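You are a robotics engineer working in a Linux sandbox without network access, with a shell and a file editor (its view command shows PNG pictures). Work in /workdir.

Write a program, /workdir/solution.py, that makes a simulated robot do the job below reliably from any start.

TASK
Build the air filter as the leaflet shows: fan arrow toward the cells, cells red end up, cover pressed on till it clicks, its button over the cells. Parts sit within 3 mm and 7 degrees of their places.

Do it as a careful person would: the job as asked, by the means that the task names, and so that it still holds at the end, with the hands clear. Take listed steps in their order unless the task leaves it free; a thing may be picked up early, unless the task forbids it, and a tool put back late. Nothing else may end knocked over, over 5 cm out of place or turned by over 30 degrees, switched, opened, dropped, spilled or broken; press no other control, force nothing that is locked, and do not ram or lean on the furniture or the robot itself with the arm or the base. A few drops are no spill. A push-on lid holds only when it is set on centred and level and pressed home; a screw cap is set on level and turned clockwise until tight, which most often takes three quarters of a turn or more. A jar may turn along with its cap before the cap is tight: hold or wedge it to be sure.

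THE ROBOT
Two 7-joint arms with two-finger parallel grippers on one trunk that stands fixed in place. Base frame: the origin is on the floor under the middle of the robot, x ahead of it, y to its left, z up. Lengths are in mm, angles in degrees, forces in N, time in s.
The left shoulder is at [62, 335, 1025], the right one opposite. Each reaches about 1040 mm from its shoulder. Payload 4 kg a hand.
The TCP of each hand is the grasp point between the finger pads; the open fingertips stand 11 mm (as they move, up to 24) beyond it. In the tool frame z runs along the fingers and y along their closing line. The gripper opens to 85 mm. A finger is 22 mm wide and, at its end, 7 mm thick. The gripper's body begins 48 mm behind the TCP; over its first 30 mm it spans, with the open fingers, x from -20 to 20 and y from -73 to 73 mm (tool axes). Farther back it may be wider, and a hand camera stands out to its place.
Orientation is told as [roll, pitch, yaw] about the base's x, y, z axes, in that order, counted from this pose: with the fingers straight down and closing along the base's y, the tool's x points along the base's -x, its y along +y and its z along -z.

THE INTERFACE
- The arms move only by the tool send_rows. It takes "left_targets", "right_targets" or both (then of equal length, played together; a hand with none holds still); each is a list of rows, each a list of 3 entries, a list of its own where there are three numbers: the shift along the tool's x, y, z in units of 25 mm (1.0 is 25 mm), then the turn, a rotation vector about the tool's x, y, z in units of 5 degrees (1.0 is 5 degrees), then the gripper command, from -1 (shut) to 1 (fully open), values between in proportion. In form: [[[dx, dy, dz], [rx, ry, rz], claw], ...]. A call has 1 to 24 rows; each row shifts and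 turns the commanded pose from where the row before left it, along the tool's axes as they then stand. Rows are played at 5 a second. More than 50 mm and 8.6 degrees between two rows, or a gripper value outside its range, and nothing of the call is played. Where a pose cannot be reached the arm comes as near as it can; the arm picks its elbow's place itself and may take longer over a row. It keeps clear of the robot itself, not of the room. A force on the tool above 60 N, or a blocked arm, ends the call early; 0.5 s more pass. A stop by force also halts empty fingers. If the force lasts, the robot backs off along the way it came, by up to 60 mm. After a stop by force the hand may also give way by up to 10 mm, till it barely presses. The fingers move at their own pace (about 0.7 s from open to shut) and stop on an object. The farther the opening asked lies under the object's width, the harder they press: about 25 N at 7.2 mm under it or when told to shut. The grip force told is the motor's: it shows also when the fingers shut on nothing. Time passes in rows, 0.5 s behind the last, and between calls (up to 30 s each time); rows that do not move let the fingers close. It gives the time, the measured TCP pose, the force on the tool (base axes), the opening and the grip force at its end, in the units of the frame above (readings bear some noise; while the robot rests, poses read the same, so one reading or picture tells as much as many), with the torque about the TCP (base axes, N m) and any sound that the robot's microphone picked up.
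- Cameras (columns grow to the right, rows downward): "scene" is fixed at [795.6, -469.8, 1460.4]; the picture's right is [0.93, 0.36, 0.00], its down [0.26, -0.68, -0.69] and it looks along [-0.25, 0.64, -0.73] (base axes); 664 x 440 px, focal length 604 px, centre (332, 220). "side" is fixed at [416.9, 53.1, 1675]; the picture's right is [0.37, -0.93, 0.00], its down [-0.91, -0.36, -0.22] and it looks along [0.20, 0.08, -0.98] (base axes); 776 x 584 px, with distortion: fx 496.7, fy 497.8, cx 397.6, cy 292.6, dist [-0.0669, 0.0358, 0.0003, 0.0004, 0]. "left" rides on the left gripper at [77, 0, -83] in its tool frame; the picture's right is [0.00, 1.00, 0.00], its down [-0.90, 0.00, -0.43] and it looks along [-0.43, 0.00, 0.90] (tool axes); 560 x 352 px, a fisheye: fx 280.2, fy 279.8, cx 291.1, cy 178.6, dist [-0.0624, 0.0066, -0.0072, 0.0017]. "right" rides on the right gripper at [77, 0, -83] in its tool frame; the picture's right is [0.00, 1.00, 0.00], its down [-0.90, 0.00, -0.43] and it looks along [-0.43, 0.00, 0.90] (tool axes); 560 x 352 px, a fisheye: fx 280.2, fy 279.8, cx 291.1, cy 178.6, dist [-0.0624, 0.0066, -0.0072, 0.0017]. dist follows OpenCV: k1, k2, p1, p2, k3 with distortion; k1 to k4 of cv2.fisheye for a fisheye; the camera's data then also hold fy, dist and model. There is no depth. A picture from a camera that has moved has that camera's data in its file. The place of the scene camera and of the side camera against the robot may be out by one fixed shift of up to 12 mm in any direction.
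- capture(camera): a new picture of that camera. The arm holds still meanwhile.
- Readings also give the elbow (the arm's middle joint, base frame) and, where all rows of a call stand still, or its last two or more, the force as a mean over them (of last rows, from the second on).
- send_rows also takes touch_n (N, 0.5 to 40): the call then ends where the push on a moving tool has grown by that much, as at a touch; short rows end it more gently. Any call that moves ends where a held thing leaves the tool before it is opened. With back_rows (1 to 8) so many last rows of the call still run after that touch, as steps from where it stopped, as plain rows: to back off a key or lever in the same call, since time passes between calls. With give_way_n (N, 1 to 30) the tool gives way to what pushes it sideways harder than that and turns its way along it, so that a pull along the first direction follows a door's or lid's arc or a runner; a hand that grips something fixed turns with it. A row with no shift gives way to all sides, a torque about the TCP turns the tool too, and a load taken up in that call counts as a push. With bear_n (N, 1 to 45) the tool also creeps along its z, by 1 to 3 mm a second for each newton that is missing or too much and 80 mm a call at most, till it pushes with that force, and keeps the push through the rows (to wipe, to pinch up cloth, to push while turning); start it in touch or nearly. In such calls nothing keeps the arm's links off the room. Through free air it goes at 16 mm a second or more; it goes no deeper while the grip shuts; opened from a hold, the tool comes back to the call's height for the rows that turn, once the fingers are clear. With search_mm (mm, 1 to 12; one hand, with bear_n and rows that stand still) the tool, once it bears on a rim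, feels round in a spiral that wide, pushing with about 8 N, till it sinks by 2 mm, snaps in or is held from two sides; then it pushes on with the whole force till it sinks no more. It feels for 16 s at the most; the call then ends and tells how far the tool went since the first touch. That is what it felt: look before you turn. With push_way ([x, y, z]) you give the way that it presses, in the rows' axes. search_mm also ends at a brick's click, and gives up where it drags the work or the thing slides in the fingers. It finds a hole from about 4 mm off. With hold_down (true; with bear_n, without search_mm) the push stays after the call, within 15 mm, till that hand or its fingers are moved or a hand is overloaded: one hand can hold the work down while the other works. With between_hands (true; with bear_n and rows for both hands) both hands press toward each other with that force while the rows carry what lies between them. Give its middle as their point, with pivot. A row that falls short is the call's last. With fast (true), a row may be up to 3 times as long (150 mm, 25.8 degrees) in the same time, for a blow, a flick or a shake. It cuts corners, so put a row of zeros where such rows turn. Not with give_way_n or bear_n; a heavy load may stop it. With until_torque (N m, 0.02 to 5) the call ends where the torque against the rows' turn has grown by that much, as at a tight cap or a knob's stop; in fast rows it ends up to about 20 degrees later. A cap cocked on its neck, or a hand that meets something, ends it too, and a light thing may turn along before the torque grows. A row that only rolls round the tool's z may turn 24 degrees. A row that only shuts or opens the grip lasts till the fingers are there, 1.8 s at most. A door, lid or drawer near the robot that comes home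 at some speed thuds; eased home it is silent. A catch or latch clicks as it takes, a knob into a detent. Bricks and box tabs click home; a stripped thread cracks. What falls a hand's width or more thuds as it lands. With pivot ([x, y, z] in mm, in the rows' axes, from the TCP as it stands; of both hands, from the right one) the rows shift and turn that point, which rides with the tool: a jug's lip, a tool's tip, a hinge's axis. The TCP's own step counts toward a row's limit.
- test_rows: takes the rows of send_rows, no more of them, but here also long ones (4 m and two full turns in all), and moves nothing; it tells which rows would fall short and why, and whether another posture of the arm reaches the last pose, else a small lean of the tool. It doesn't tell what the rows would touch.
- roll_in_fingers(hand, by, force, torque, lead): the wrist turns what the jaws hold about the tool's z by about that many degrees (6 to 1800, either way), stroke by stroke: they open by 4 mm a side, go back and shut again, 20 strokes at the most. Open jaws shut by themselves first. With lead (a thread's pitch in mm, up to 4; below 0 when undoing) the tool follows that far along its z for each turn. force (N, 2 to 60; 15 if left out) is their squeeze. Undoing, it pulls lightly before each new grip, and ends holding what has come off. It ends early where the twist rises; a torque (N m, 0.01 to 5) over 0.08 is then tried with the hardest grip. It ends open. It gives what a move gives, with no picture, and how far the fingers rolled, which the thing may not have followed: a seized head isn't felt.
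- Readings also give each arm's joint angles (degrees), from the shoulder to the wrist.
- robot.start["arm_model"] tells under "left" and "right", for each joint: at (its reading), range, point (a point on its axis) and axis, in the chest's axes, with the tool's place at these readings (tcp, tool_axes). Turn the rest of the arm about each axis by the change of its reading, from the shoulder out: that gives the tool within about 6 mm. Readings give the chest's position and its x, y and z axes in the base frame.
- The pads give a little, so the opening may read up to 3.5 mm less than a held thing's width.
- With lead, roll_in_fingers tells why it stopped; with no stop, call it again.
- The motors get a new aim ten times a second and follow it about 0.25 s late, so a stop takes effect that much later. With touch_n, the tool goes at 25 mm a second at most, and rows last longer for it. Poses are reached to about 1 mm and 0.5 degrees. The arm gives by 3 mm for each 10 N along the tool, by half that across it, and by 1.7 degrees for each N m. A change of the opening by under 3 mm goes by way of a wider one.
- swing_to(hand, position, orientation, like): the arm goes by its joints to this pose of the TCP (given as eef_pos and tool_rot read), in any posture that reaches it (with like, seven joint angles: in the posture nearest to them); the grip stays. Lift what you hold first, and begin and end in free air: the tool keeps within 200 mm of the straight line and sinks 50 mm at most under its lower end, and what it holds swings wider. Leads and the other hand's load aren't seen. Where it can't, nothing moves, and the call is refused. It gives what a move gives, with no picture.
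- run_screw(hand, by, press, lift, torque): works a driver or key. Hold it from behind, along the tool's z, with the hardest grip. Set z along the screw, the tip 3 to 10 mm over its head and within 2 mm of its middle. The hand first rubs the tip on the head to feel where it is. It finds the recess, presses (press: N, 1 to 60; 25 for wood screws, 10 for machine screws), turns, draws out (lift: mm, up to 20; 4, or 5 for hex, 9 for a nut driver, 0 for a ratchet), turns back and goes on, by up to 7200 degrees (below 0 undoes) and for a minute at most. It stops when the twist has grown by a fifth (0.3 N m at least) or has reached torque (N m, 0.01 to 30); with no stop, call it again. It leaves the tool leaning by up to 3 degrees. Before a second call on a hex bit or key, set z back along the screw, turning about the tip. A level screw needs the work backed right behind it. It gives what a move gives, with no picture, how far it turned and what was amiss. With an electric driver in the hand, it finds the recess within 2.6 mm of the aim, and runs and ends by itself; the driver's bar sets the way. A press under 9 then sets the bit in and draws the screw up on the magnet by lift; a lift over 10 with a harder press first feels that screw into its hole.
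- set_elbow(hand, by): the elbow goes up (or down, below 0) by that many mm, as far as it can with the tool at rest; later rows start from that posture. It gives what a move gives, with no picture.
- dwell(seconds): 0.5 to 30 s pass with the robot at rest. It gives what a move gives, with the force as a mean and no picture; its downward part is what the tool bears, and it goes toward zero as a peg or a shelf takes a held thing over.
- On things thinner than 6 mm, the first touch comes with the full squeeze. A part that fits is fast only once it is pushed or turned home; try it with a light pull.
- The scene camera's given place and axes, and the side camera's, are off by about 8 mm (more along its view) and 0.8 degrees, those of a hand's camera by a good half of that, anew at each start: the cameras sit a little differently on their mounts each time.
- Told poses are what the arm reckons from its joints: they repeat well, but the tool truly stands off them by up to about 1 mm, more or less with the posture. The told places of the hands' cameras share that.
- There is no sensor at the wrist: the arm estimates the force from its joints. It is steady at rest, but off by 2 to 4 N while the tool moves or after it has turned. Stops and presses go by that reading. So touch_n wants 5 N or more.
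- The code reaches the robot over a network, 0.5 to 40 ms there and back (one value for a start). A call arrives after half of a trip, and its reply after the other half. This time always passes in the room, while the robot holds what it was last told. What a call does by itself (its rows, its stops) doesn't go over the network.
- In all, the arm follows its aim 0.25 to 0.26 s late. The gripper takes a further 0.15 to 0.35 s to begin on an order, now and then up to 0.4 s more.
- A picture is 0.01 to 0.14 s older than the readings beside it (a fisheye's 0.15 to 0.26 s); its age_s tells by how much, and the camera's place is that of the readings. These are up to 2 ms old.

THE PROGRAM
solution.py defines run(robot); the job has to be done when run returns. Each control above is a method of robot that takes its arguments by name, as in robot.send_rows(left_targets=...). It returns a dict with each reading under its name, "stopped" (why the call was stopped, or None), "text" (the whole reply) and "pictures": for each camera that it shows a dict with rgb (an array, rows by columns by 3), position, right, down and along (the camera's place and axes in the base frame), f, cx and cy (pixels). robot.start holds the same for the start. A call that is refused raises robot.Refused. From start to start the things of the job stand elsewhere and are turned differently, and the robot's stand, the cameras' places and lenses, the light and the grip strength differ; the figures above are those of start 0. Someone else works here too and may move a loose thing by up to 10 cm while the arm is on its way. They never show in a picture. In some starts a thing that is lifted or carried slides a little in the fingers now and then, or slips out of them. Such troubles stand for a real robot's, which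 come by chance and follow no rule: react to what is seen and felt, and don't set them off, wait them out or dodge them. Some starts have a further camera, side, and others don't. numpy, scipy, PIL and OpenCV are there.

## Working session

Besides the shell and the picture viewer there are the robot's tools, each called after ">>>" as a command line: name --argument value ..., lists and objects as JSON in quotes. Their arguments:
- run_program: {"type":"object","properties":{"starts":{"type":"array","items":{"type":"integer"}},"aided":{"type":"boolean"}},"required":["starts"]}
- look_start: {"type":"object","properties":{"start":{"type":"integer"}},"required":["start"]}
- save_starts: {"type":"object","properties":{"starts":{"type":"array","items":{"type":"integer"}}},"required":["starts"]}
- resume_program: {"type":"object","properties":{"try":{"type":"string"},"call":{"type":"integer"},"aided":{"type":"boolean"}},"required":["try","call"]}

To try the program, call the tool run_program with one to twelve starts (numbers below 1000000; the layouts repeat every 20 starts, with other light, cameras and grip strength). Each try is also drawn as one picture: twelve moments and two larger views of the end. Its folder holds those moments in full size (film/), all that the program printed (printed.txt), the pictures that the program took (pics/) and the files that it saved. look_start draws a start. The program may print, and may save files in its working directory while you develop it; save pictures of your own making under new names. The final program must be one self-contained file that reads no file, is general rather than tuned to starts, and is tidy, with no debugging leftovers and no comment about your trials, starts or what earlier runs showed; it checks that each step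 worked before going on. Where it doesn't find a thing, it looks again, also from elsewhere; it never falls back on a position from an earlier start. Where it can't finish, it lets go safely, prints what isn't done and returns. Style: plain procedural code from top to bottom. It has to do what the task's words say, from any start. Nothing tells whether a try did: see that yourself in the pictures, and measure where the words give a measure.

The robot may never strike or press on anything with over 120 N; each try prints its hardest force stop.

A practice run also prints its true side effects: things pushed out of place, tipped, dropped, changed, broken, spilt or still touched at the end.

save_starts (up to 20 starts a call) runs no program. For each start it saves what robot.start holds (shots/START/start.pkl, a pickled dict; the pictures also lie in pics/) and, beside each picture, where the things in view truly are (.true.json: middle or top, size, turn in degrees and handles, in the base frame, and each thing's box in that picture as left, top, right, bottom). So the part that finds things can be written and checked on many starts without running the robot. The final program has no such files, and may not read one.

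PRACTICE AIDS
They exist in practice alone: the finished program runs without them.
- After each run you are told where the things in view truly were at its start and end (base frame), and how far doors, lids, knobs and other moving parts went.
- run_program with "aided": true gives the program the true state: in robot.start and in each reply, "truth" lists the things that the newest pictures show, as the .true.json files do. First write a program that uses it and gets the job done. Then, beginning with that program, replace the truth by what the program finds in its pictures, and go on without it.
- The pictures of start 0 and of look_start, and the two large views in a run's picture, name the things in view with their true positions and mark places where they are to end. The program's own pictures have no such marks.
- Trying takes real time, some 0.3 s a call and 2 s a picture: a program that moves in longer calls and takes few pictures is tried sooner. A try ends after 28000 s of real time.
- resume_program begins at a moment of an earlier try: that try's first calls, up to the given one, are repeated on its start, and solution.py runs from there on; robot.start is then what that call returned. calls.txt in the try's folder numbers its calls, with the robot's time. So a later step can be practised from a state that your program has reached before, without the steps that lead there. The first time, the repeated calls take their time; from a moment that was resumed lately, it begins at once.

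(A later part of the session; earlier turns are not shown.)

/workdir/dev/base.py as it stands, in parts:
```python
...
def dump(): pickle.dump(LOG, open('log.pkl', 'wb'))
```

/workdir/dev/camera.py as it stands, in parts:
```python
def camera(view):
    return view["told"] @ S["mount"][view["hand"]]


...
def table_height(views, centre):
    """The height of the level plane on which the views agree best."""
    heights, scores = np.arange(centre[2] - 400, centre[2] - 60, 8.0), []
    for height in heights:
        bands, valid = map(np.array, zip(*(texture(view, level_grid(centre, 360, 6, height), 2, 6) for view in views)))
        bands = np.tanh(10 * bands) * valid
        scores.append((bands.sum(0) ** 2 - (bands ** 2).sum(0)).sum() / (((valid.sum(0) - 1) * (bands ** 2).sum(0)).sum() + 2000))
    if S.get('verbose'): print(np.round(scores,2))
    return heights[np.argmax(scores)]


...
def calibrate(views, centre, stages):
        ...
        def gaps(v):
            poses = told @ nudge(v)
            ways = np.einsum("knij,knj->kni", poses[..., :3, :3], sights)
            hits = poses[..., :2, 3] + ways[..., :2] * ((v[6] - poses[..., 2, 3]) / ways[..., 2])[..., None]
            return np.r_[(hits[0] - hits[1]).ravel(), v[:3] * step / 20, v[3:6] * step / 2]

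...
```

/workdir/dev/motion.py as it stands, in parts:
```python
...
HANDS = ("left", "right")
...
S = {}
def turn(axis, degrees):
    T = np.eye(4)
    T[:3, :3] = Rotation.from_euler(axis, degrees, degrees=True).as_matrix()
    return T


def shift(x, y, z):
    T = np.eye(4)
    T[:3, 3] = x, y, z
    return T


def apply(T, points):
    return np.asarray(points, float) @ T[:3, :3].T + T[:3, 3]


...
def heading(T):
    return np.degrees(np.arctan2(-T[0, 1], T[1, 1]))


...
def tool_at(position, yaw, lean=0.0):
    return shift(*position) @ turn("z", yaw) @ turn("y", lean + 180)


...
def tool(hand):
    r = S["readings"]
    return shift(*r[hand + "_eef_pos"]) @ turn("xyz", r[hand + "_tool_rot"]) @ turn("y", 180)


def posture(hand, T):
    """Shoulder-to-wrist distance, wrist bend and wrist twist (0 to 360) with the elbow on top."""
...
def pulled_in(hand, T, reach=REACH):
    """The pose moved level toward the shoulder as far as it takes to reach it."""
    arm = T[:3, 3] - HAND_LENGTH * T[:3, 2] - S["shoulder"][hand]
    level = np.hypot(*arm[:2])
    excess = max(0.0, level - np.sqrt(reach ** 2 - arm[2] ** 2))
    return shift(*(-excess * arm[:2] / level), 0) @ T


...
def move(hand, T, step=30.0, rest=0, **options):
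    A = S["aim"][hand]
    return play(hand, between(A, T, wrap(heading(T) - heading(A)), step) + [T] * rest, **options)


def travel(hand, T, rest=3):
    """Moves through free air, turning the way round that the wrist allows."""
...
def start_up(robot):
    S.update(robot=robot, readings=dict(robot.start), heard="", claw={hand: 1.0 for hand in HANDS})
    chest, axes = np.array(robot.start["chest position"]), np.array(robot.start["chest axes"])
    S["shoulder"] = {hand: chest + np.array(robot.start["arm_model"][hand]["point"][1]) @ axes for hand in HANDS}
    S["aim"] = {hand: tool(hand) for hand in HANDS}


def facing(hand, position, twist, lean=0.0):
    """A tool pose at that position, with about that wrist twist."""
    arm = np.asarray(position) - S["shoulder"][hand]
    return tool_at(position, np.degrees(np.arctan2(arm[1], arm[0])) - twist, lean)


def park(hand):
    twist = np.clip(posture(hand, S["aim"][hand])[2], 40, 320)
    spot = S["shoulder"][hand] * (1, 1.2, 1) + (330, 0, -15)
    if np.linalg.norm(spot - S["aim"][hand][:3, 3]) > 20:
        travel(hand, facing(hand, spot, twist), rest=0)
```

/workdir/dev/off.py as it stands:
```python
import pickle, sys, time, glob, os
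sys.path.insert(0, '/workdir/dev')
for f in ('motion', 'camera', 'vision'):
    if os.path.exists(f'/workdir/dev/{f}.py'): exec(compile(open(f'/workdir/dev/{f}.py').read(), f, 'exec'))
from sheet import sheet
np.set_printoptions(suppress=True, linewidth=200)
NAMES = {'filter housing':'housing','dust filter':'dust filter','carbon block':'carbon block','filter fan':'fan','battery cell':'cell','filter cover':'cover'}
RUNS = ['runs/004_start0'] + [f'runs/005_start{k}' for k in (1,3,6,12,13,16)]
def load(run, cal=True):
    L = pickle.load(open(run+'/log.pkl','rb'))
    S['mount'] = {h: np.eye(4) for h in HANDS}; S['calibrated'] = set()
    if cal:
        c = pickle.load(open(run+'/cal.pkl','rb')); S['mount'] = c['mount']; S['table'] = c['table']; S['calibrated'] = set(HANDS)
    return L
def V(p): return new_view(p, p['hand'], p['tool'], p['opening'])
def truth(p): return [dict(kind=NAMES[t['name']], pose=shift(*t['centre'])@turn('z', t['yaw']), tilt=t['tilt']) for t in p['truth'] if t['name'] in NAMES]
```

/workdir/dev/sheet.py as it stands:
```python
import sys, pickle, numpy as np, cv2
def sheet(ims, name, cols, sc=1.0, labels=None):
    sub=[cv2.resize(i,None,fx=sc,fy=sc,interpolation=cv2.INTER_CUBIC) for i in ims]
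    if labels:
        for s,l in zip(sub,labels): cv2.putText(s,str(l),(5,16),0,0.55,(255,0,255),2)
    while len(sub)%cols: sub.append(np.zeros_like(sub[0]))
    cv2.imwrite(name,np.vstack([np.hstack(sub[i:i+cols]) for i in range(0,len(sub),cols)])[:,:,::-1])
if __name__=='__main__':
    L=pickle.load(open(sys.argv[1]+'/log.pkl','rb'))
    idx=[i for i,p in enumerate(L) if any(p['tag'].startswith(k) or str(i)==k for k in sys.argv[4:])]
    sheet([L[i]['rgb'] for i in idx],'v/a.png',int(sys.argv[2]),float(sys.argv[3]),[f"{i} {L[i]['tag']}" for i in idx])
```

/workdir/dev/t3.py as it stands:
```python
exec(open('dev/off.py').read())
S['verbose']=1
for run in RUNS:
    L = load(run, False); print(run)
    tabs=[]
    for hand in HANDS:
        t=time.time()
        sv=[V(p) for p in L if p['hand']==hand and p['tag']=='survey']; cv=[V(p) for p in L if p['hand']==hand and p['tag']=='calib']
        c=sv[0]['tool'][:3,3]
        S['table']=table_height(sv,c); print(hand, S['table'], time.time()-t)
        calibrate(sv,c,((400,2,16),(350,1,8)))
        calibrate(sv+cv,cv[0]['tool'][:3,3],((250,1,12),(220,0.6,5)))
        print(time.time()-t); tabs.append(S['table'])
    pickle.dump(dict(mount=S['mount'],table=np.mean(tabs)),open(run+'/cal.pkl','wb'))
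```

```bash
cd /workdir && python3 - <<'EOF'
s=open('dev/camera.py').read()
s=s.replace("""            return np.r_[(hits[0] - hits[1]).ravel(), v[:3] * step / 20, v[3:6] * step / 2]""",
"""            zoom = (told[..., 2, 3] - S["table"]).sum(0) / (poses[..., 2, 3] - v[6]).sum(0)
            return np.r_[((hits[0] - hits[1]) * zoom[:, None]).ravel(), np.repeat(v[:6] * step / (80, 80, 80, 8, 8, 8), 16)]""")
s=s.replace("    if S.get('verbose'): print(np.round(scores,2))\n","")
open('dev/camera.py','w').write(s)
EOF
python3 dev/t3.py
```

```text
runs/004_start0
left 728.1 0.2259972095489502
211 [-57.13  17.78   3.97   0.24  17.23 -36.9  702.11] 0.66 0.77
672 [  1.64  -4.53   8.29   0.3   -2.05   3.83 710.34] 0.22 0.82
2379 [ -4.57   1.53   1.3    0.25  -0.19   0.25 730.24] 0.3 0.83
3055 [ -4.55   1.68   1.33   0.27  -0.2    0.24 730.43] 0.22 0.81
4.42349910736084
right 728.1 0.2153942584991455
171 [-20.72  55.33  10.26   0.72  18.77 -38.74 927.22] 1.35 0.61
96 [ -1.22  -0.35   0.65   0.45   0.66   0.21 726.84] 0.45 0.7
1816 [ -0.09   4.5   -9.75   0.41   0.49   0.3  730.54] 0.39 0.7
2323 [ -0.2    4.51  -9.79   0.41   0.51   0.31 730.55] 0.23 0.79
3.868713140487671
runs/005_start1
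left 745.0 0.22507238388061523
187 [ 20.07  71.27 -11.24   0.23 -19.35  39.95 979.7 ] 0.76 0.73
74 [  8.81  -0.37   0.6    0.77  -0.75  -0.12 726.1 ] 0.11 0.89
2260 [  5.98  -3.39  -0.69  -0.09  -0.21  -0.23 730.67] 0.3 0.83
3499 [  5.93  -3.4   -0.79  -0.09  -0.19  -0.25 730.68] 0.24 0.8
3.8651344776153564
right 734.9 0.227769136428833
228 [-55.41  18.66   6.56  -0.16  18.95 -40.44 722.59] 0.66 0.66
562 [ -4.36   5.3  -21.35  -0.08   1.18  -2.79 735.3 ] 0.21 0.85
2952 [ -1.16   0.45  -3.    -0.05   0.16  -0.53 730.4 ] 0.27 0.85
3418 [ -1.18   0.33  -3.02  -0.07   0.17  -0.54 730.41] 0.21 0.81
4.518062591552734
runs/005_start3
left 735.7 0.2088913917541504
180 [  0.87  -0.49   2.55  -0.41   0.23  -0.81 741.05] 0.81 0.66
467 [-26.88 -44.76   2.51  -0.3    6.05 -12.76 545.72] 0.34 0.73
803 [-20.03 -36.95   4.84  -0.23   4.86 -10.07 581.69] 0.65 0.58
502 [-19.33 -35.63  -0.89  -0.27   4.71  -9.94 584.17] 0.35 0.68
5.926293134689331
right 712.1 0.23763060569763184
253 [  1.38   1.05  -4.91  -0.09  -0.37   0.43 720.92] 0.73 0.7
444 [  0.69  -7.36  -7.46  -0.39  -0.16   0.12 691.31] 0.27 0.75
1138 [ -0.03   0.16   2.21  -0.39  -0.04   0.08 730.62] 0.48 0.62
1933 [  0.04  -0.01   2.4   -0.41  -0.06   0.07 730.58] 0.22 0.79
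5.1058433055877686
runs/005_start6
left 743.1 0.24723410606384277
218 [ -0.59   8.3    9.59   0.04  -0.25  -0.51 775.44] 0.73 0.7
556 [ -1.16  18.38   8.47  -0.02   0.02  -0.94 815.81] 0.32 0.74
621 [ -0.18  21.21   4.54  -0.    -0.38  -0.14 823.99] 0.33 0.7
649 [ -0.42  17.45   5.99  -0.02  -0.29  -0.35 810.09] 0.2 0.76
2.3491268157958984
right 719.3 0.23657608032226562
251 [-58.09   6.41   4.37   0.28  17.63 -38.01 648.41] 0.67 0.74
590 [-113.56  -30.72   -3.42    0.28   20.43  -43.67  358.64] 0.45 0.75
730 [-126.03  -45.85    4.53    0.41   20.2   -42.34  277.02] 0.95 0.52
319 [-125.43  -49.79    5.79    0.27   20.04  -42.38  270.25] 0.94 0.36
6.794799327850342
runs/005_start12
left 745.4 0.2179570198059082
191 [ 58.    14.2    2.21  -0.22 -19.26  40.17 723.07] 0.86 0.73
694 [ -5.23  -8.97 -13.59  -0.12   0.63  -1.39 702.82] 0.23 0.83
1817 [ -2.62  -4.61  -2.05  -0.17  -0.07   0.27 730.16] 0.38 0.72
3140 [ -2.73  -4.42  -1.89  -0.15  -0.05   0.25 730.65] 0.25 0.78
4.531622409820557
right 736.7 0.22034740447998047
160 [-42.7   28.52  10.96   0.26  17.5  -37.28 795.03] 0.92 0.71
284 [-41.39  32.94   3.76   0.35  17.   -35.41 808.86] 0.58 0.66
413 [-43.15  17.9   43.02   0.33  18.44 -38.33 772.69] 0.57 0.64
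345 [ -3.9   -0.04  -4.3    0.31   0.14   0.02 732.8 ] 0.33 0.65
2.71933650970459
runs/005_start13
left 752.9 0.2218337059020996
121 [  4.09  -5.11  -2.03   0.05  -0.68  -0.43 735.32] 0.75 0.62
539 [-38.09 -19.96  -2.18  -0.16   9.56 -20.77 653.16] 0.22 0.86
1095 [-27.53 -11.11 -26.66  -0.11   6.91 -15.2  682.03] 0.34 0.68
840 [-26.34 -11.18 -27.8   -0.1    6.58 -14.42 682.12] 0.23 0.75
4.9244935512542725
right 719.1 0.21560883522033691
187 [-33.16  45.55   7.18  -0.13  18.8  -39.71 861.8 ] 1.13 0.6
299 [ -2.68  -9.14  -1.57  -0.04  -0.05  -0.03 683.19] 0.6 0.56
1317 [ -2.81   2.    -2.23  -0.07   0.04  -0.12 729.77] 1.0 0.5
1679 [ -2.86   1.91  -2.74  -0.14   0.03  -0.05 730.31] 0.23 0.77
4.56688117980957
runs/005_start16
left 729.7 0.24173784255981445
295 [ 66.51   8.12  11.05   0.01 -19.14  40.21 645.75] 1.97 0.51
567 [ -5.55   5.62  -0.43   0.07   2.43  -4.92 737.29] 0.47 0.7
2004 [  0.12   3.46   0.93   0.04   0.32  -0.18 730.96] 0.42 0.68
2219 [  0.11   3.34   1.2    0.03   0.31  -0.14 730.77] 0.29 0.76
4.878100156784058
right 729.3 0.25005483627319336
181 [-60.17   6.26   2.97   0.49  18.08 -38.29 657.57] 1.17 0.65
652 [  1.75  -8.18  29.55   0.51  -0.18   0.86 713.83] 0.38 0.72
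1367 [  1.06   1.51  -2.     0.4    0.04   0.39 729.07] 0.49 0.67
2540 [  1.03   1.71  -2.28   0.41   0.05   0.41 729.38] 0.29 0.74
4.48413348197937
```

```bash
cd /workdir && python3 - <<'EOF'
import pickle, json, numpy as np, glob
import cv2
ims=[]
for n in range(20):
    T={}
    for f in glob.glob(f'shots/{n}/pics/*.true.json'):
        j=json.load(open(f)); j=j if isinstance(j,list) else j.get('things',j)
        for t in j: T[(t['name'],tuple(t.get('centre',[0])))]=t
    st=pickle.load(open(f'shots/{n}/start.pkl','rb'))
    if n==0:
        for t in T.values(): print({k:v for k,v in t.items() if k!='box'})
    im=np.full((330,330,3),255,np.uint8)
    P=lambda x,y:(int(165-y*0.3),int(330-(x-100)*0.3))
    for t in T.values():
        if 'centre' not in t: continue
        c=t['centre']; s=t['size']; a=np.radians(t['yaw'])
        R=np.array([[np.cos(a),-np.sin(a)],[np.sin(a),np.cos(a)]])
        pts=np.array([P(*(c[:2]+R@np.array([i*s[0]/2,j*s[1]/2]))) for i,j in((1,1),(1,-1),(-1,-1),(-1,1))])
        col={'filter housing':(128,128,0),'filter cover':(0,140,255),'leaflet':(0,0,255)}.get(t['name'],(0,0,0) if any(k in t['name'] for k in('filter','carbon','cell')) else (180,180,180))
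        cv2.polylines(im,[pts],True,col,1)
        if 'leaf' in t['name']: print(n,c,s,t['yaw'],t.get('tilt'), st['left_eef_pos'], st['right_eef_pos'])
    for s in(1,-1):
        cv2.circle(im,P(60,335*s),int(722*0.3),(0,200,0),1)
        cv2.circle(im,P(*st['left_eef_pos' if s>0 else 'right_eef_pos'][:2]),3,(255,0,0),-1)
    cv2.circle(im,P(600,0),2,(255,0,255),-1)
    cv2.putText(im,str(n),(5,15),0,0.5,(0,0,0)); cv2.rectangle(im,(0,0),(329,329),(0,0,0)); ims.append(im)
cv2.imwrite('v/a.png',np.vstack([np.hstack(ims[i:i+5]) for i in range(0,20,5)]))
EOF
```

```text
{'name': 'filter housing', 'centre': [629.0, -50.0, 743.0], 'size': [139.0, 54.0, 26.0], 'yaw': 87.0, 'tilt': 0, 'foot_top_z': [730.0, 756.0]}
{'name': 'dust filter', 'centre': [495.0, 34.0, 750.0], 'size': [12.0, 40.0, 40.0], 'yaw': -68.0, 'tilt': 0, 'foot_top_z': [730.0, 770.0]}
{'name': 'carbon block', 'centre': [471.0, 149.0, 750.0], 'size': [20.0, 40.0, 40.0], 'yaw': 122.0, 'tilt': 0, 'foot_top_z': [730.0, 770.0]}
{'name': 'carbon block', 'centre': [740.0, 211.0, 750.0], 'size': [20.0, 40.0, 40.0], 'yaw': 177.0, 'tilt': 0, 'foot_top_z': [730.0, 770.0]}
{'name': 'filter fan', 'centre': [670.0, 233.0, 750.0], 'size': [15.0, 40.0, 40.0], 'yaw': 97.0, 'tilt': 0, 'foot_top_z': [730.0, 770.0]}
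{'name': 'battery cell', 'centre': [609.0, 80.0, 748.0], 'size': [18.0, 18.0, 37.0], 'yaw': 91.0, 'tilt': 0, 'foot_top_z': [730.0, 767.0]}
{'name': 'battery cell', 'centre': [750.0, -74.0, 748.0], 'size': [18.0, 18.0, 37.0], 'yaw': -125.0, 'tilt': 0, 'foot_top_z': [730.0, 767.0]}
{'name': 'filter cover', 'centre': [781.0, 93.0, 745.0], 'size': [139.0, 54.0, 31.0], 'yaw': -133.0, 'tilt': 0, 'foot_top_z': [730.0, 761.0]}
{'name': 'air filter leaflet', 'centre': [854.0, 303.0, 863.0], 'size': [420.0, 193.0, 265.0], 'yaw': -45.0, 'tilt': 0, 'foot_top_z': [730.0, 995.0]}
{'name': 'yellow cloth', 'centre': [846.0, -246.0, 747.0], 'corners': [[820.0, -122.0, 751.0], [806.0, -305.0, 738.0], [876.0, -338.0, 743.0], [916.0, -174.0, 745.0]], 'top_z': 783.0, 'own_corners': [[797.0, -245.0, 731.0], [872.0, -301.0, 731.0], [927.0, -258.0, 731.0], [819.0, -123.0, 731.0]], 'lies_open': 0.27}
0 [854.0, 303.0, 863.0] [420.0, 193.0, 265.0] -45.0 0 [567.6, 323.5, 970.8] [512.5, -180.1, 1037.1]Traceback (most recent call last):
  File "<stdin>", line 16, in <module>
KeyError: 'size'
```

View /workdir/v/a.png

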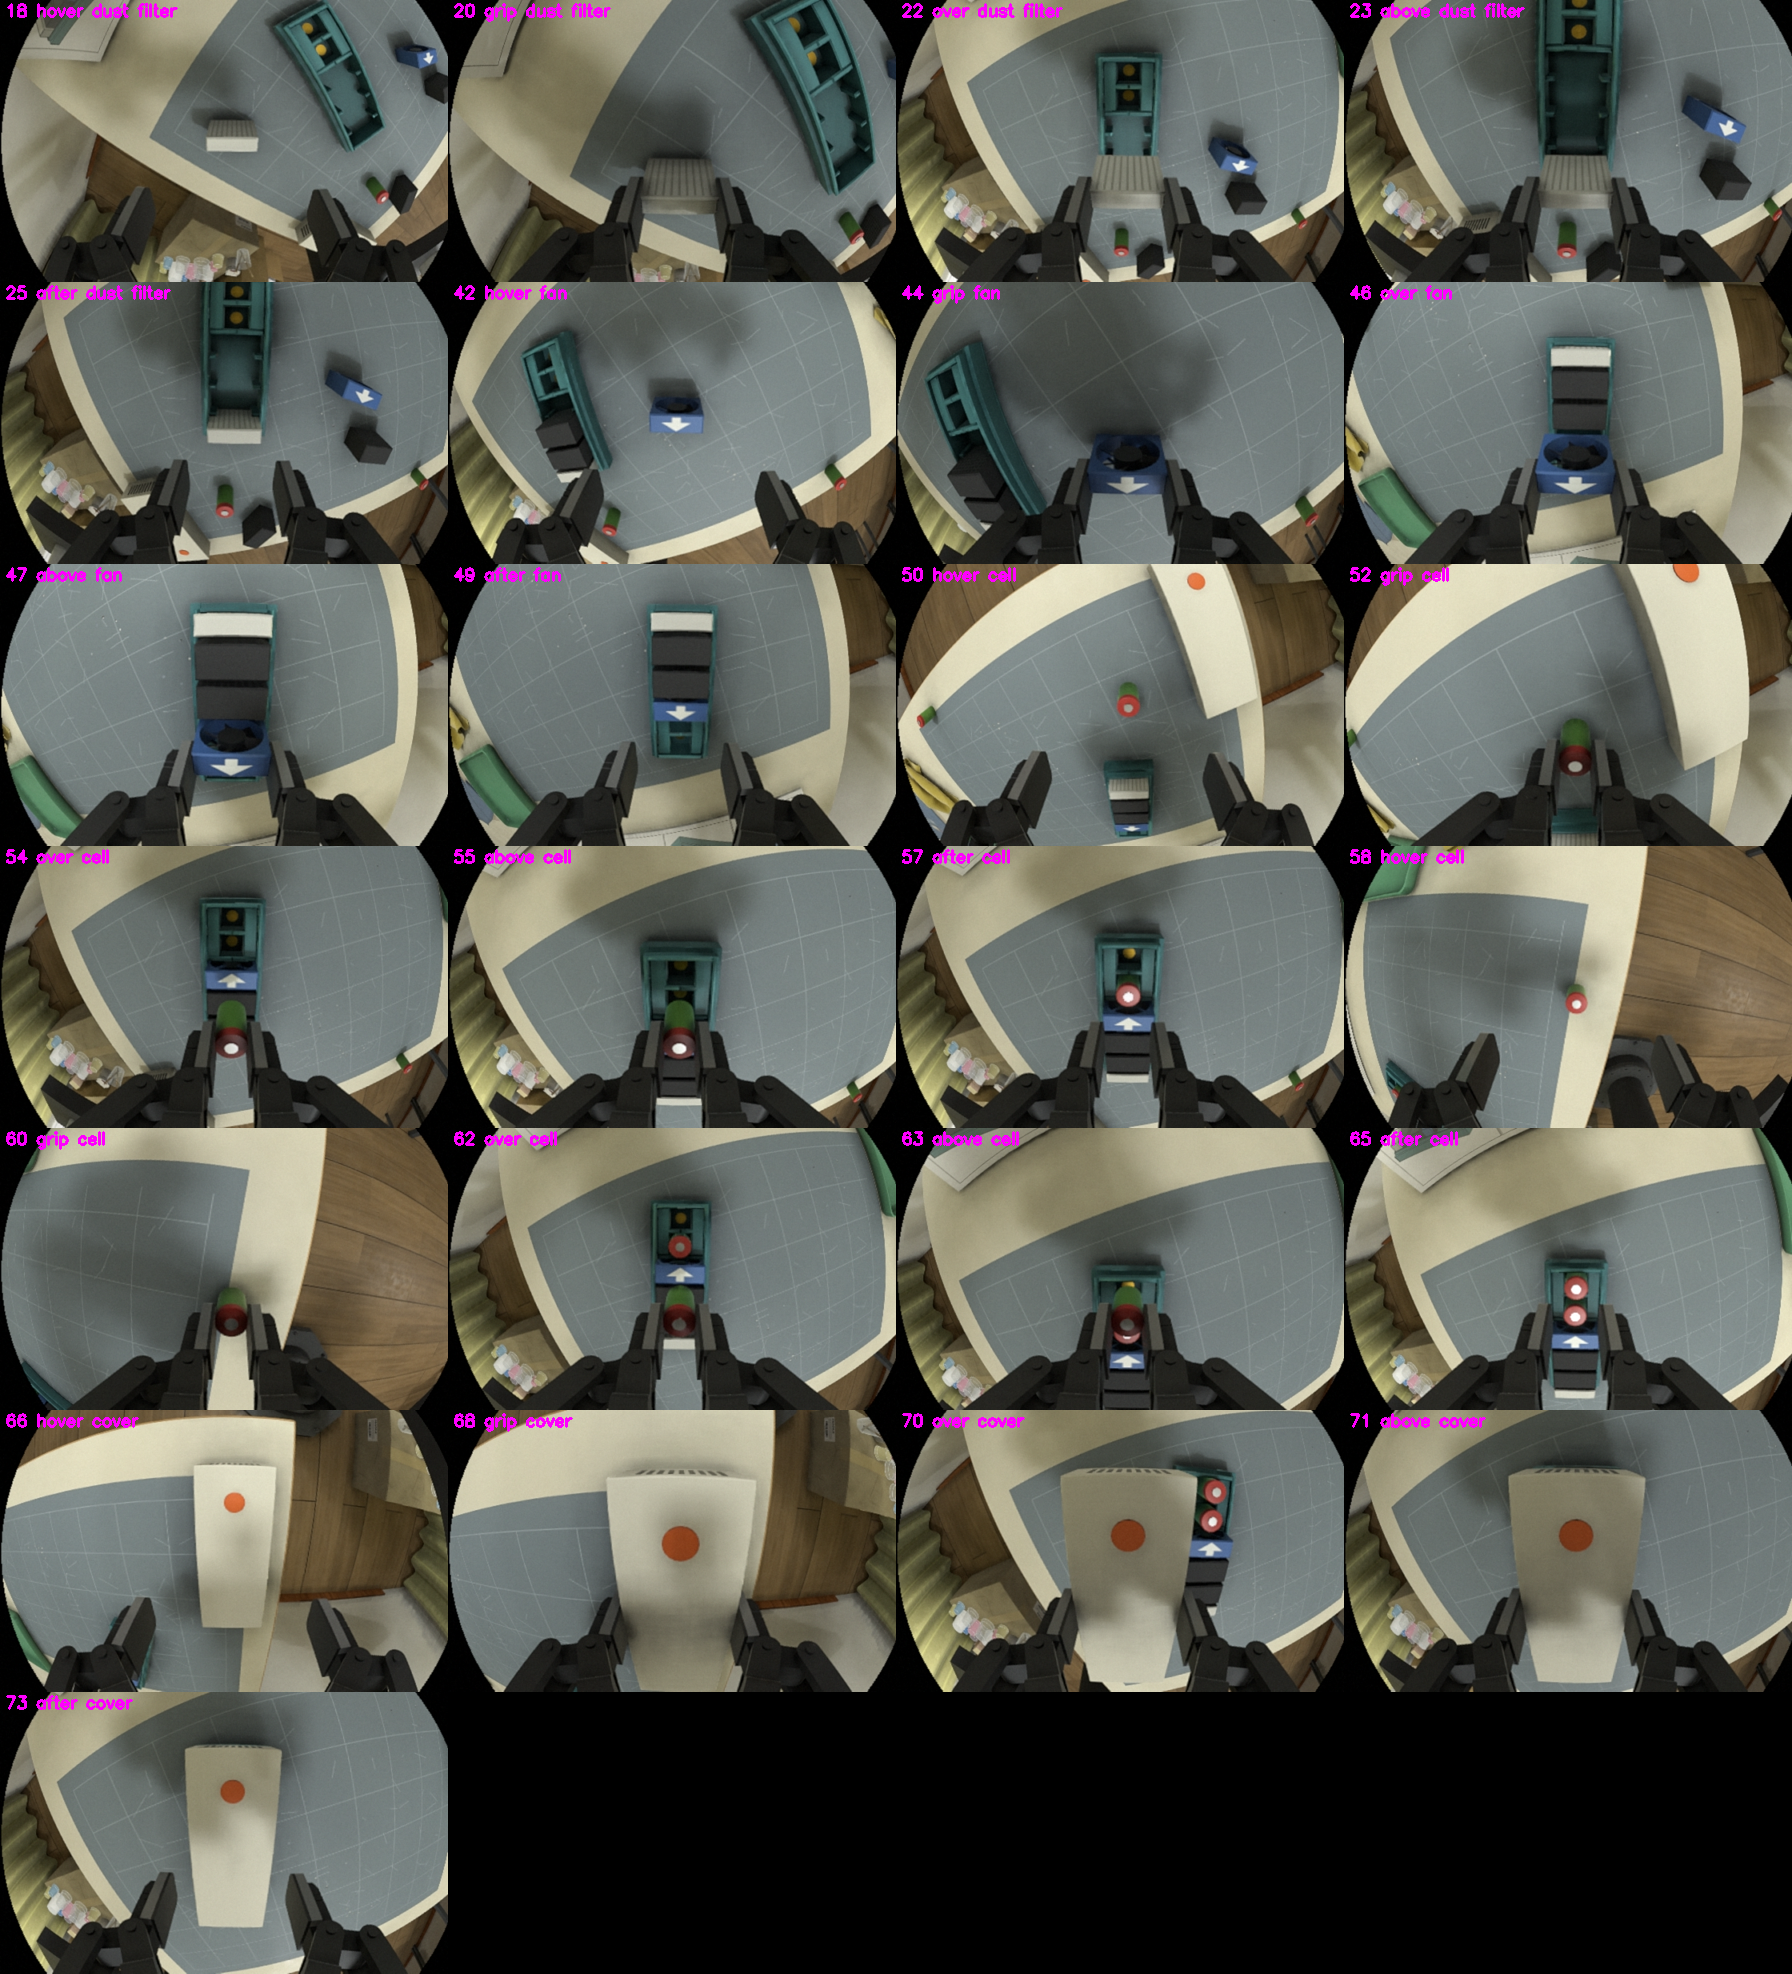

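```bash
cd /workdir && cat > dev/layouts.py <<'EOF'
import pickle, json, numpy as np, glob
import cv2
ims=[]
for n in range(20):
    T={}
    for f in glob.glob(f'shots/{n}/pics/*.true.json'):
        j=json.load(open(f)); j=j if isinstance(j,list) else j.get('things',j)
        for t in j: T[(t['name'],tuple(t.get('centre',[0])))]=t
    st=pickle.load(open(f'shots/{n}/start.pkl','rb'))
    im=np.full((300,330,3),255,np.uint8)
    P=lambda x,y:(int(165-y*0.3),int(330-(x-100)*0.3))
    for t in T.values():
        if 'size' not in t or 'yaw' not in t: continue
        c=t['centre']; s=t['size']; a=np.radians(t['yaw'])
        R=np.array([[np.cos(a),-np.sin(a)],[np.sin(a),np.cos(a)]])
        pts=np.array([P(*(c[:2]+R@np.array([i*s[0]/2,j*s[1]/2]))) for i,j in((1,1),(1,-1),(-1,-1),(-1,1))])
        col={'filter housing':(128,128,0),'filter cover':(0,140,255),'air filter leaflet':(0,0,255)}.get(t['name'],(0,0,0) if any(k in t['name'] for k in('filter','carbon','cell')) else (180,180,180))
        cv2.polylines(im,[pts],True,col,1)
        if 'leaf' in t['name']: print(n,c,t['yaw'], st['left_eef_pos'], st['right_eef_pos'])
    for s in(1,-1):
        cv2.circle(im,P(60,335*s),int(722*0.3),(0,200,0),1)
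        cv2.circle(im,P(*st['left_eef_pos' if s>0 else 'right_eef_pos'][:2]),3,(255,0,0),-1)
    cv2.circle(im,P(600,0),2,(255,0,255),-1)
    cv2.putText(im,str(n),(5,15),0,0.5,(0,0,0)); cv2.rectangle(im,(0,0),(329,299),(0,0,0)); ims.append(im)
cv2.imwrite('v/a.png',np.vstack([np.hstack(ims[i:i+5]) for i in range(0,20,5)]))
EOF
python3 dev/layouts.py
```

```text
0 [854.0, 303.0, 863.0] -45.0 [567.6, 323.5, 970.8] [512.5, -180.1, 1037.1]
1 [820.0, 282.0, 863.0] -36.0 [474.4, 266.0, 1023.7] [441.3, -130.3, 1043.0]
2 [791.0, 251.0, 863.0] -47.0 [514.8, 173.1, 1016.1] [522.5, -263.2, 1006.3]
5 [779.0, 264.0, 863.0] -53.0 [482.1, 250.7, 1009.3] [491.1, -233.4, 1031.7]
6 [809.0, 262.0, 863.0] -48.0 [513.2, 179.0, 994.1] [510.8, -184.8, 1010.4]
7 [824.0, 227.0, 863.0] -50.0 [530.0, 120.4, 1006.3] [544.1, -311.5, 996.4]
8 [822.0, 290.0, 863.0] -51.0 [545.7, 343.6, 1020.2] [445.6, -113.3, 1079.5]
9 [785.0, 257.0, 863.0] -57.0 [453.0, 78.3, 1025.9] [557.4, -304.1, 993.7]
10 [742.0, 233.0, 863.0] -41.0 [507.4, 194.6, 1029.5] [543.2, -312.4, 977.4]
11 [851.0, 351.0, 863.0] -44.0 [492.8, 228.9, 1057.1] [421.7, -183.9, 1080.2]
14 [851.0, 328.0, 863.0] -45.0 [494.4, 226.4, 1018.6] [438.5, -138.8, 1044.5]
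16 [816.0, 287.0, 863.0] -48.0 [529.6, 120.3, 1004.3] [527.4, -338.7, 1002.4]
18 [834.0, 298.0, 863.0] -45.0 [512.9, 177.6, 994.8] [471.7, -271.2, 1015.6]
19 [838.0, 324.0, 863.0] -48.0 [534.4, 257.7, 978.5] [479.3, -257.3, 1025.1]
```

View /workdir/v/a.png

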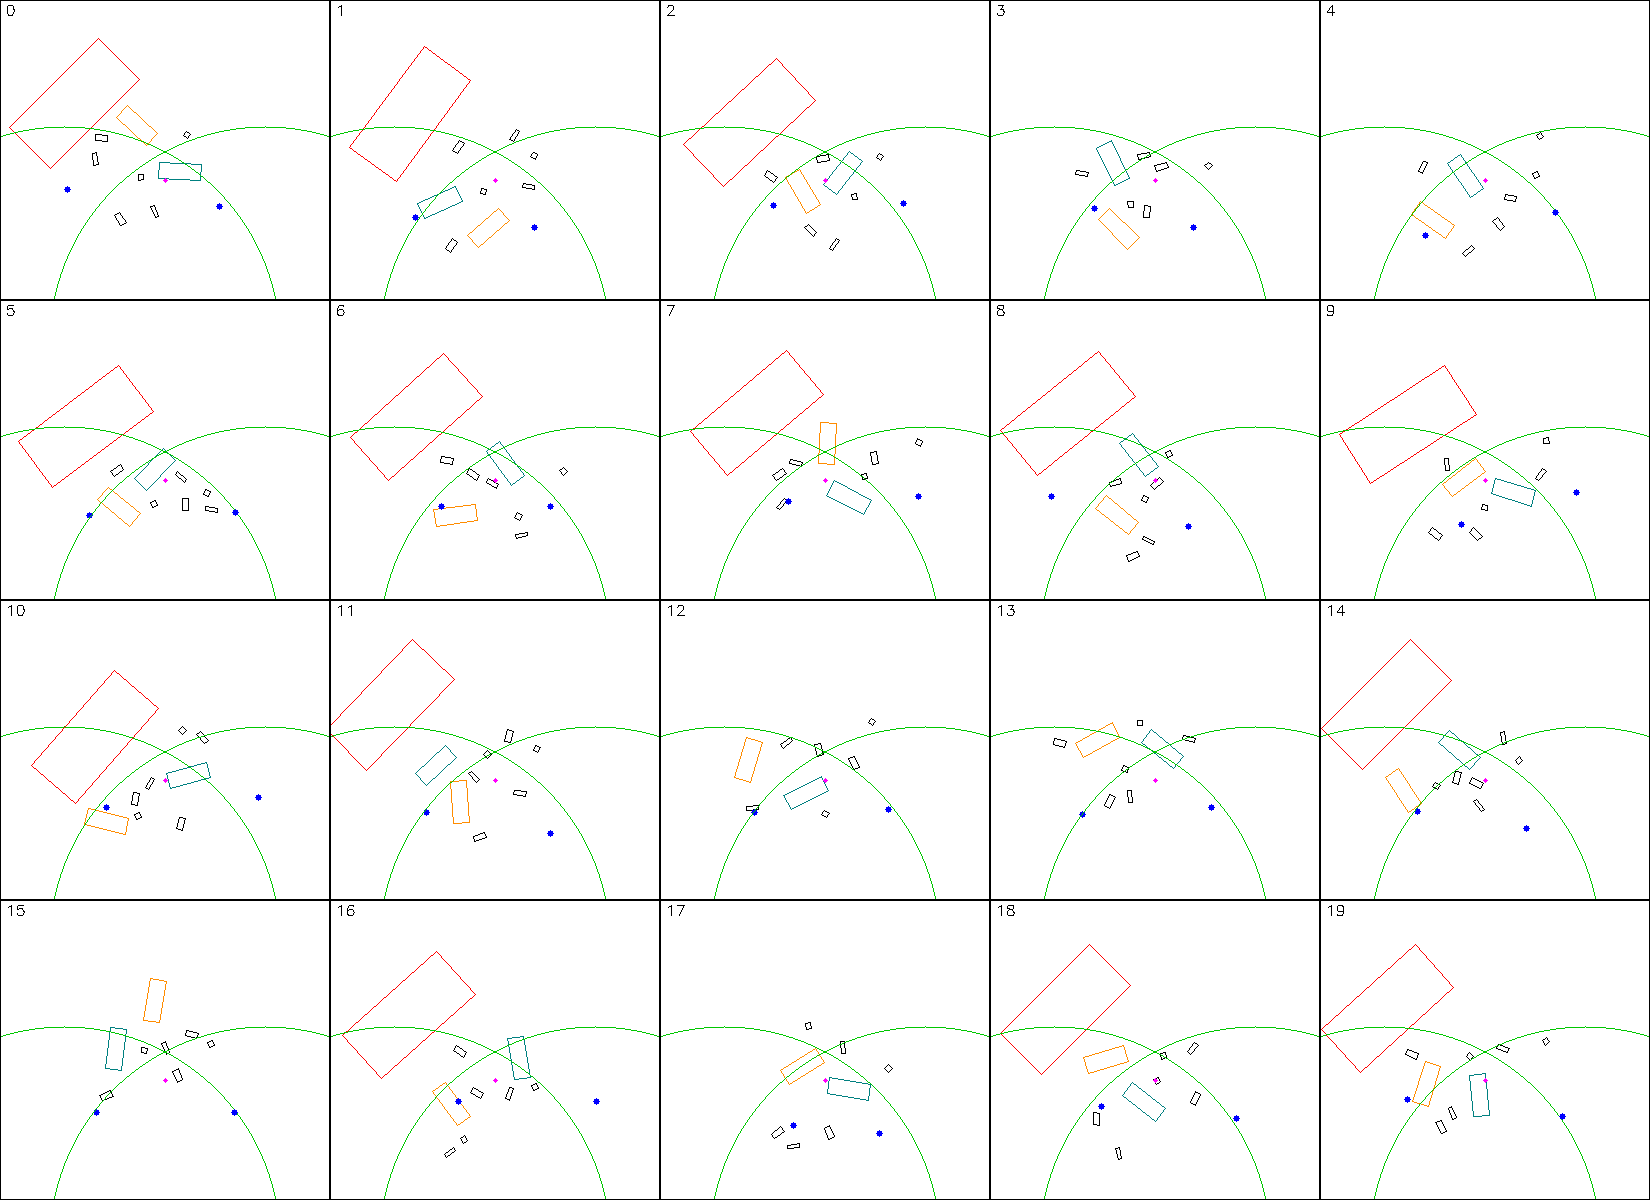

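```bash
cd /workdir && cat > dev/collect.py <<'EOF'

import pickle
LOG = []
NAMES = {'filter housing':'housing','dust filter':'dust filter','carbon block':'carbon block','filter fan':'fan','battery cell':'cell','filter cover':'cover'}
def snap(hand, tag):
    r = S['robot'].capture(camera=hand)
    p = dict(r['pictures'][hand]); p.update(tag=tag, hand=hand, truth=r['truth'], tool=tool(hand), opening=S['readings'][hand+'_width'])
    LOG.append(p)
def use(hand):
    if S.get('hand') != hand:
        other = HANDS[hand == 'left']
        T = S['aim'][other]
        if T[2,3] < 850: move(other, shift(0,0,850-T[2,3])@T)
        park(other)
    S['hand'] = hand
def run(robot):
    try: run2(robot)
    finally: pickle.dump(LOG, open('log.pkl','wb'))
def run2(robot):
    start_up(robot)
    parts = [dict(kind=NAMES[t['name']], pose=shift(*t['centre'])@turn('z', t['yaw'])) for t in robot.start['truth'] if t['name'] in NAMES]
    mid = np.mean([p['pose'][:3,3] for p in parts], 0)
    for hand in HANDS:
        use(hand); s = 1 if hand == 'left' else -1
        for k, tw in enumerate((30, 105, 180, 255, 330)):
            T = facing(hand, (585, 20+80*s, 960), tw) @ shift((70, -40, 60, -40, 70)[k], (-60, 70, 0, -70, 60)[k], (0, -15, 15, -15, 0)[k])
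            travel(hand, pulled_in(hand, T, 700)); snap(hand, 'survey')
        spot = pulled_in(hand, tool_at((*mid[:2], 815), 0), 620)[:3,3]
        for tw, lean, up in ((320,-20,10),(250,0,0),(180,20,0),(110,0,0),(40,0,20)):
            travel(hand, facing(hand, spot + (0,0,up), tw, lean) @ shift(25, 0, 0)); snap(hand, 'calib')
EOF
cat dev/motion.py dev/collect.py > solution.py
python3 - <<'EOF'
exec(open('dev/off.py').read())
S['shoulder']={'left':np.array([60,335,1025.]),'right':np.array([60,-335,1025.])}
for hand,s in (('left',1),('right',-1)):
    for k, tw in enumerate((30, 105, 180, 255, 330)):
        T = facing(hand, (585, 20+80*s, 960), tw) @ shift((70, -40, 60, -40, 70)[k], (-60, 70, 0, -70, 60)[k], (0, -15, 15, -15, 0)[k])
        T=pulled_in(hand,T,700); print(hand, T[:3,3].round(), apply(T,(77,0,-83)).round(), round(heading(T)), np.round(posture(hand,T)))
EOF
```

```text
left [495. 122. 960.] [ 450.  184. 1043.] -54 [543.  66.  28.]
left [614.  25. 975.] [ 663.   85. 1058.] -129 [686.  88. 100.]
left [640.  75. 945.] [ 710.   44. 1028.] 156 [675.  83. 180.]
left [660. 128. 975.] [ 648.   52. 1058.] 81 [686.  88. 260.]
left [509. 153. 960.] [ 433.  145. 1043.] 6 [543.  66. 332.]
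right [ 513. -117.  960.] [ 436. -114. 1043.] -2 [559.  68.  28.]
right [660. -85. 975.] [ 643.   -9. 1058.] -77 [700.  91. 100.]
right [638. -32. 945.] [ 706.    4. 1028.] -152 [692.  86. 180.]
right [607.  16. 975.] [ 660.  -41. 1058.] 133 [700.  91. 260.]
right [497. -87. 960.] [ 456. -152. 1043.] 58 [559.  68. 332.]
```

```bash
cd /workdir && python3 - <<'EOF'
s=open('dev/collect.py').read()
a=s.index("        for k, tw in enumerate"); b=s.index("        spot = pulled_in")
s=s[:a]+"""        for x, y, z, tw in ((480, 170, 955, 30), (620, 180, 970, 100), (680, 100, 945, 180), (600, 0, 970, 255), (470, 40, 945, 325)):
            travel(hand, pulled_in(hand, facing(hand, (x, 20 + s * y, z), 180 + s * (tw - 180)), 705)); snap(hand, 'survey')
"""+s[b:]
s=s.replace("facing(hand, spot + (0,0,up), tw, lean) @ shift(25, 0, 0)","facing(hand, spot + (0,0,up), 180 + s * (tw - 180), lean) @ shift(25, 0, 0)")
open('dev/collect.py','w').write(s)
EOF
cat dev/motion.py dev/collect.py > solution.py
```

```text
(no output)
```

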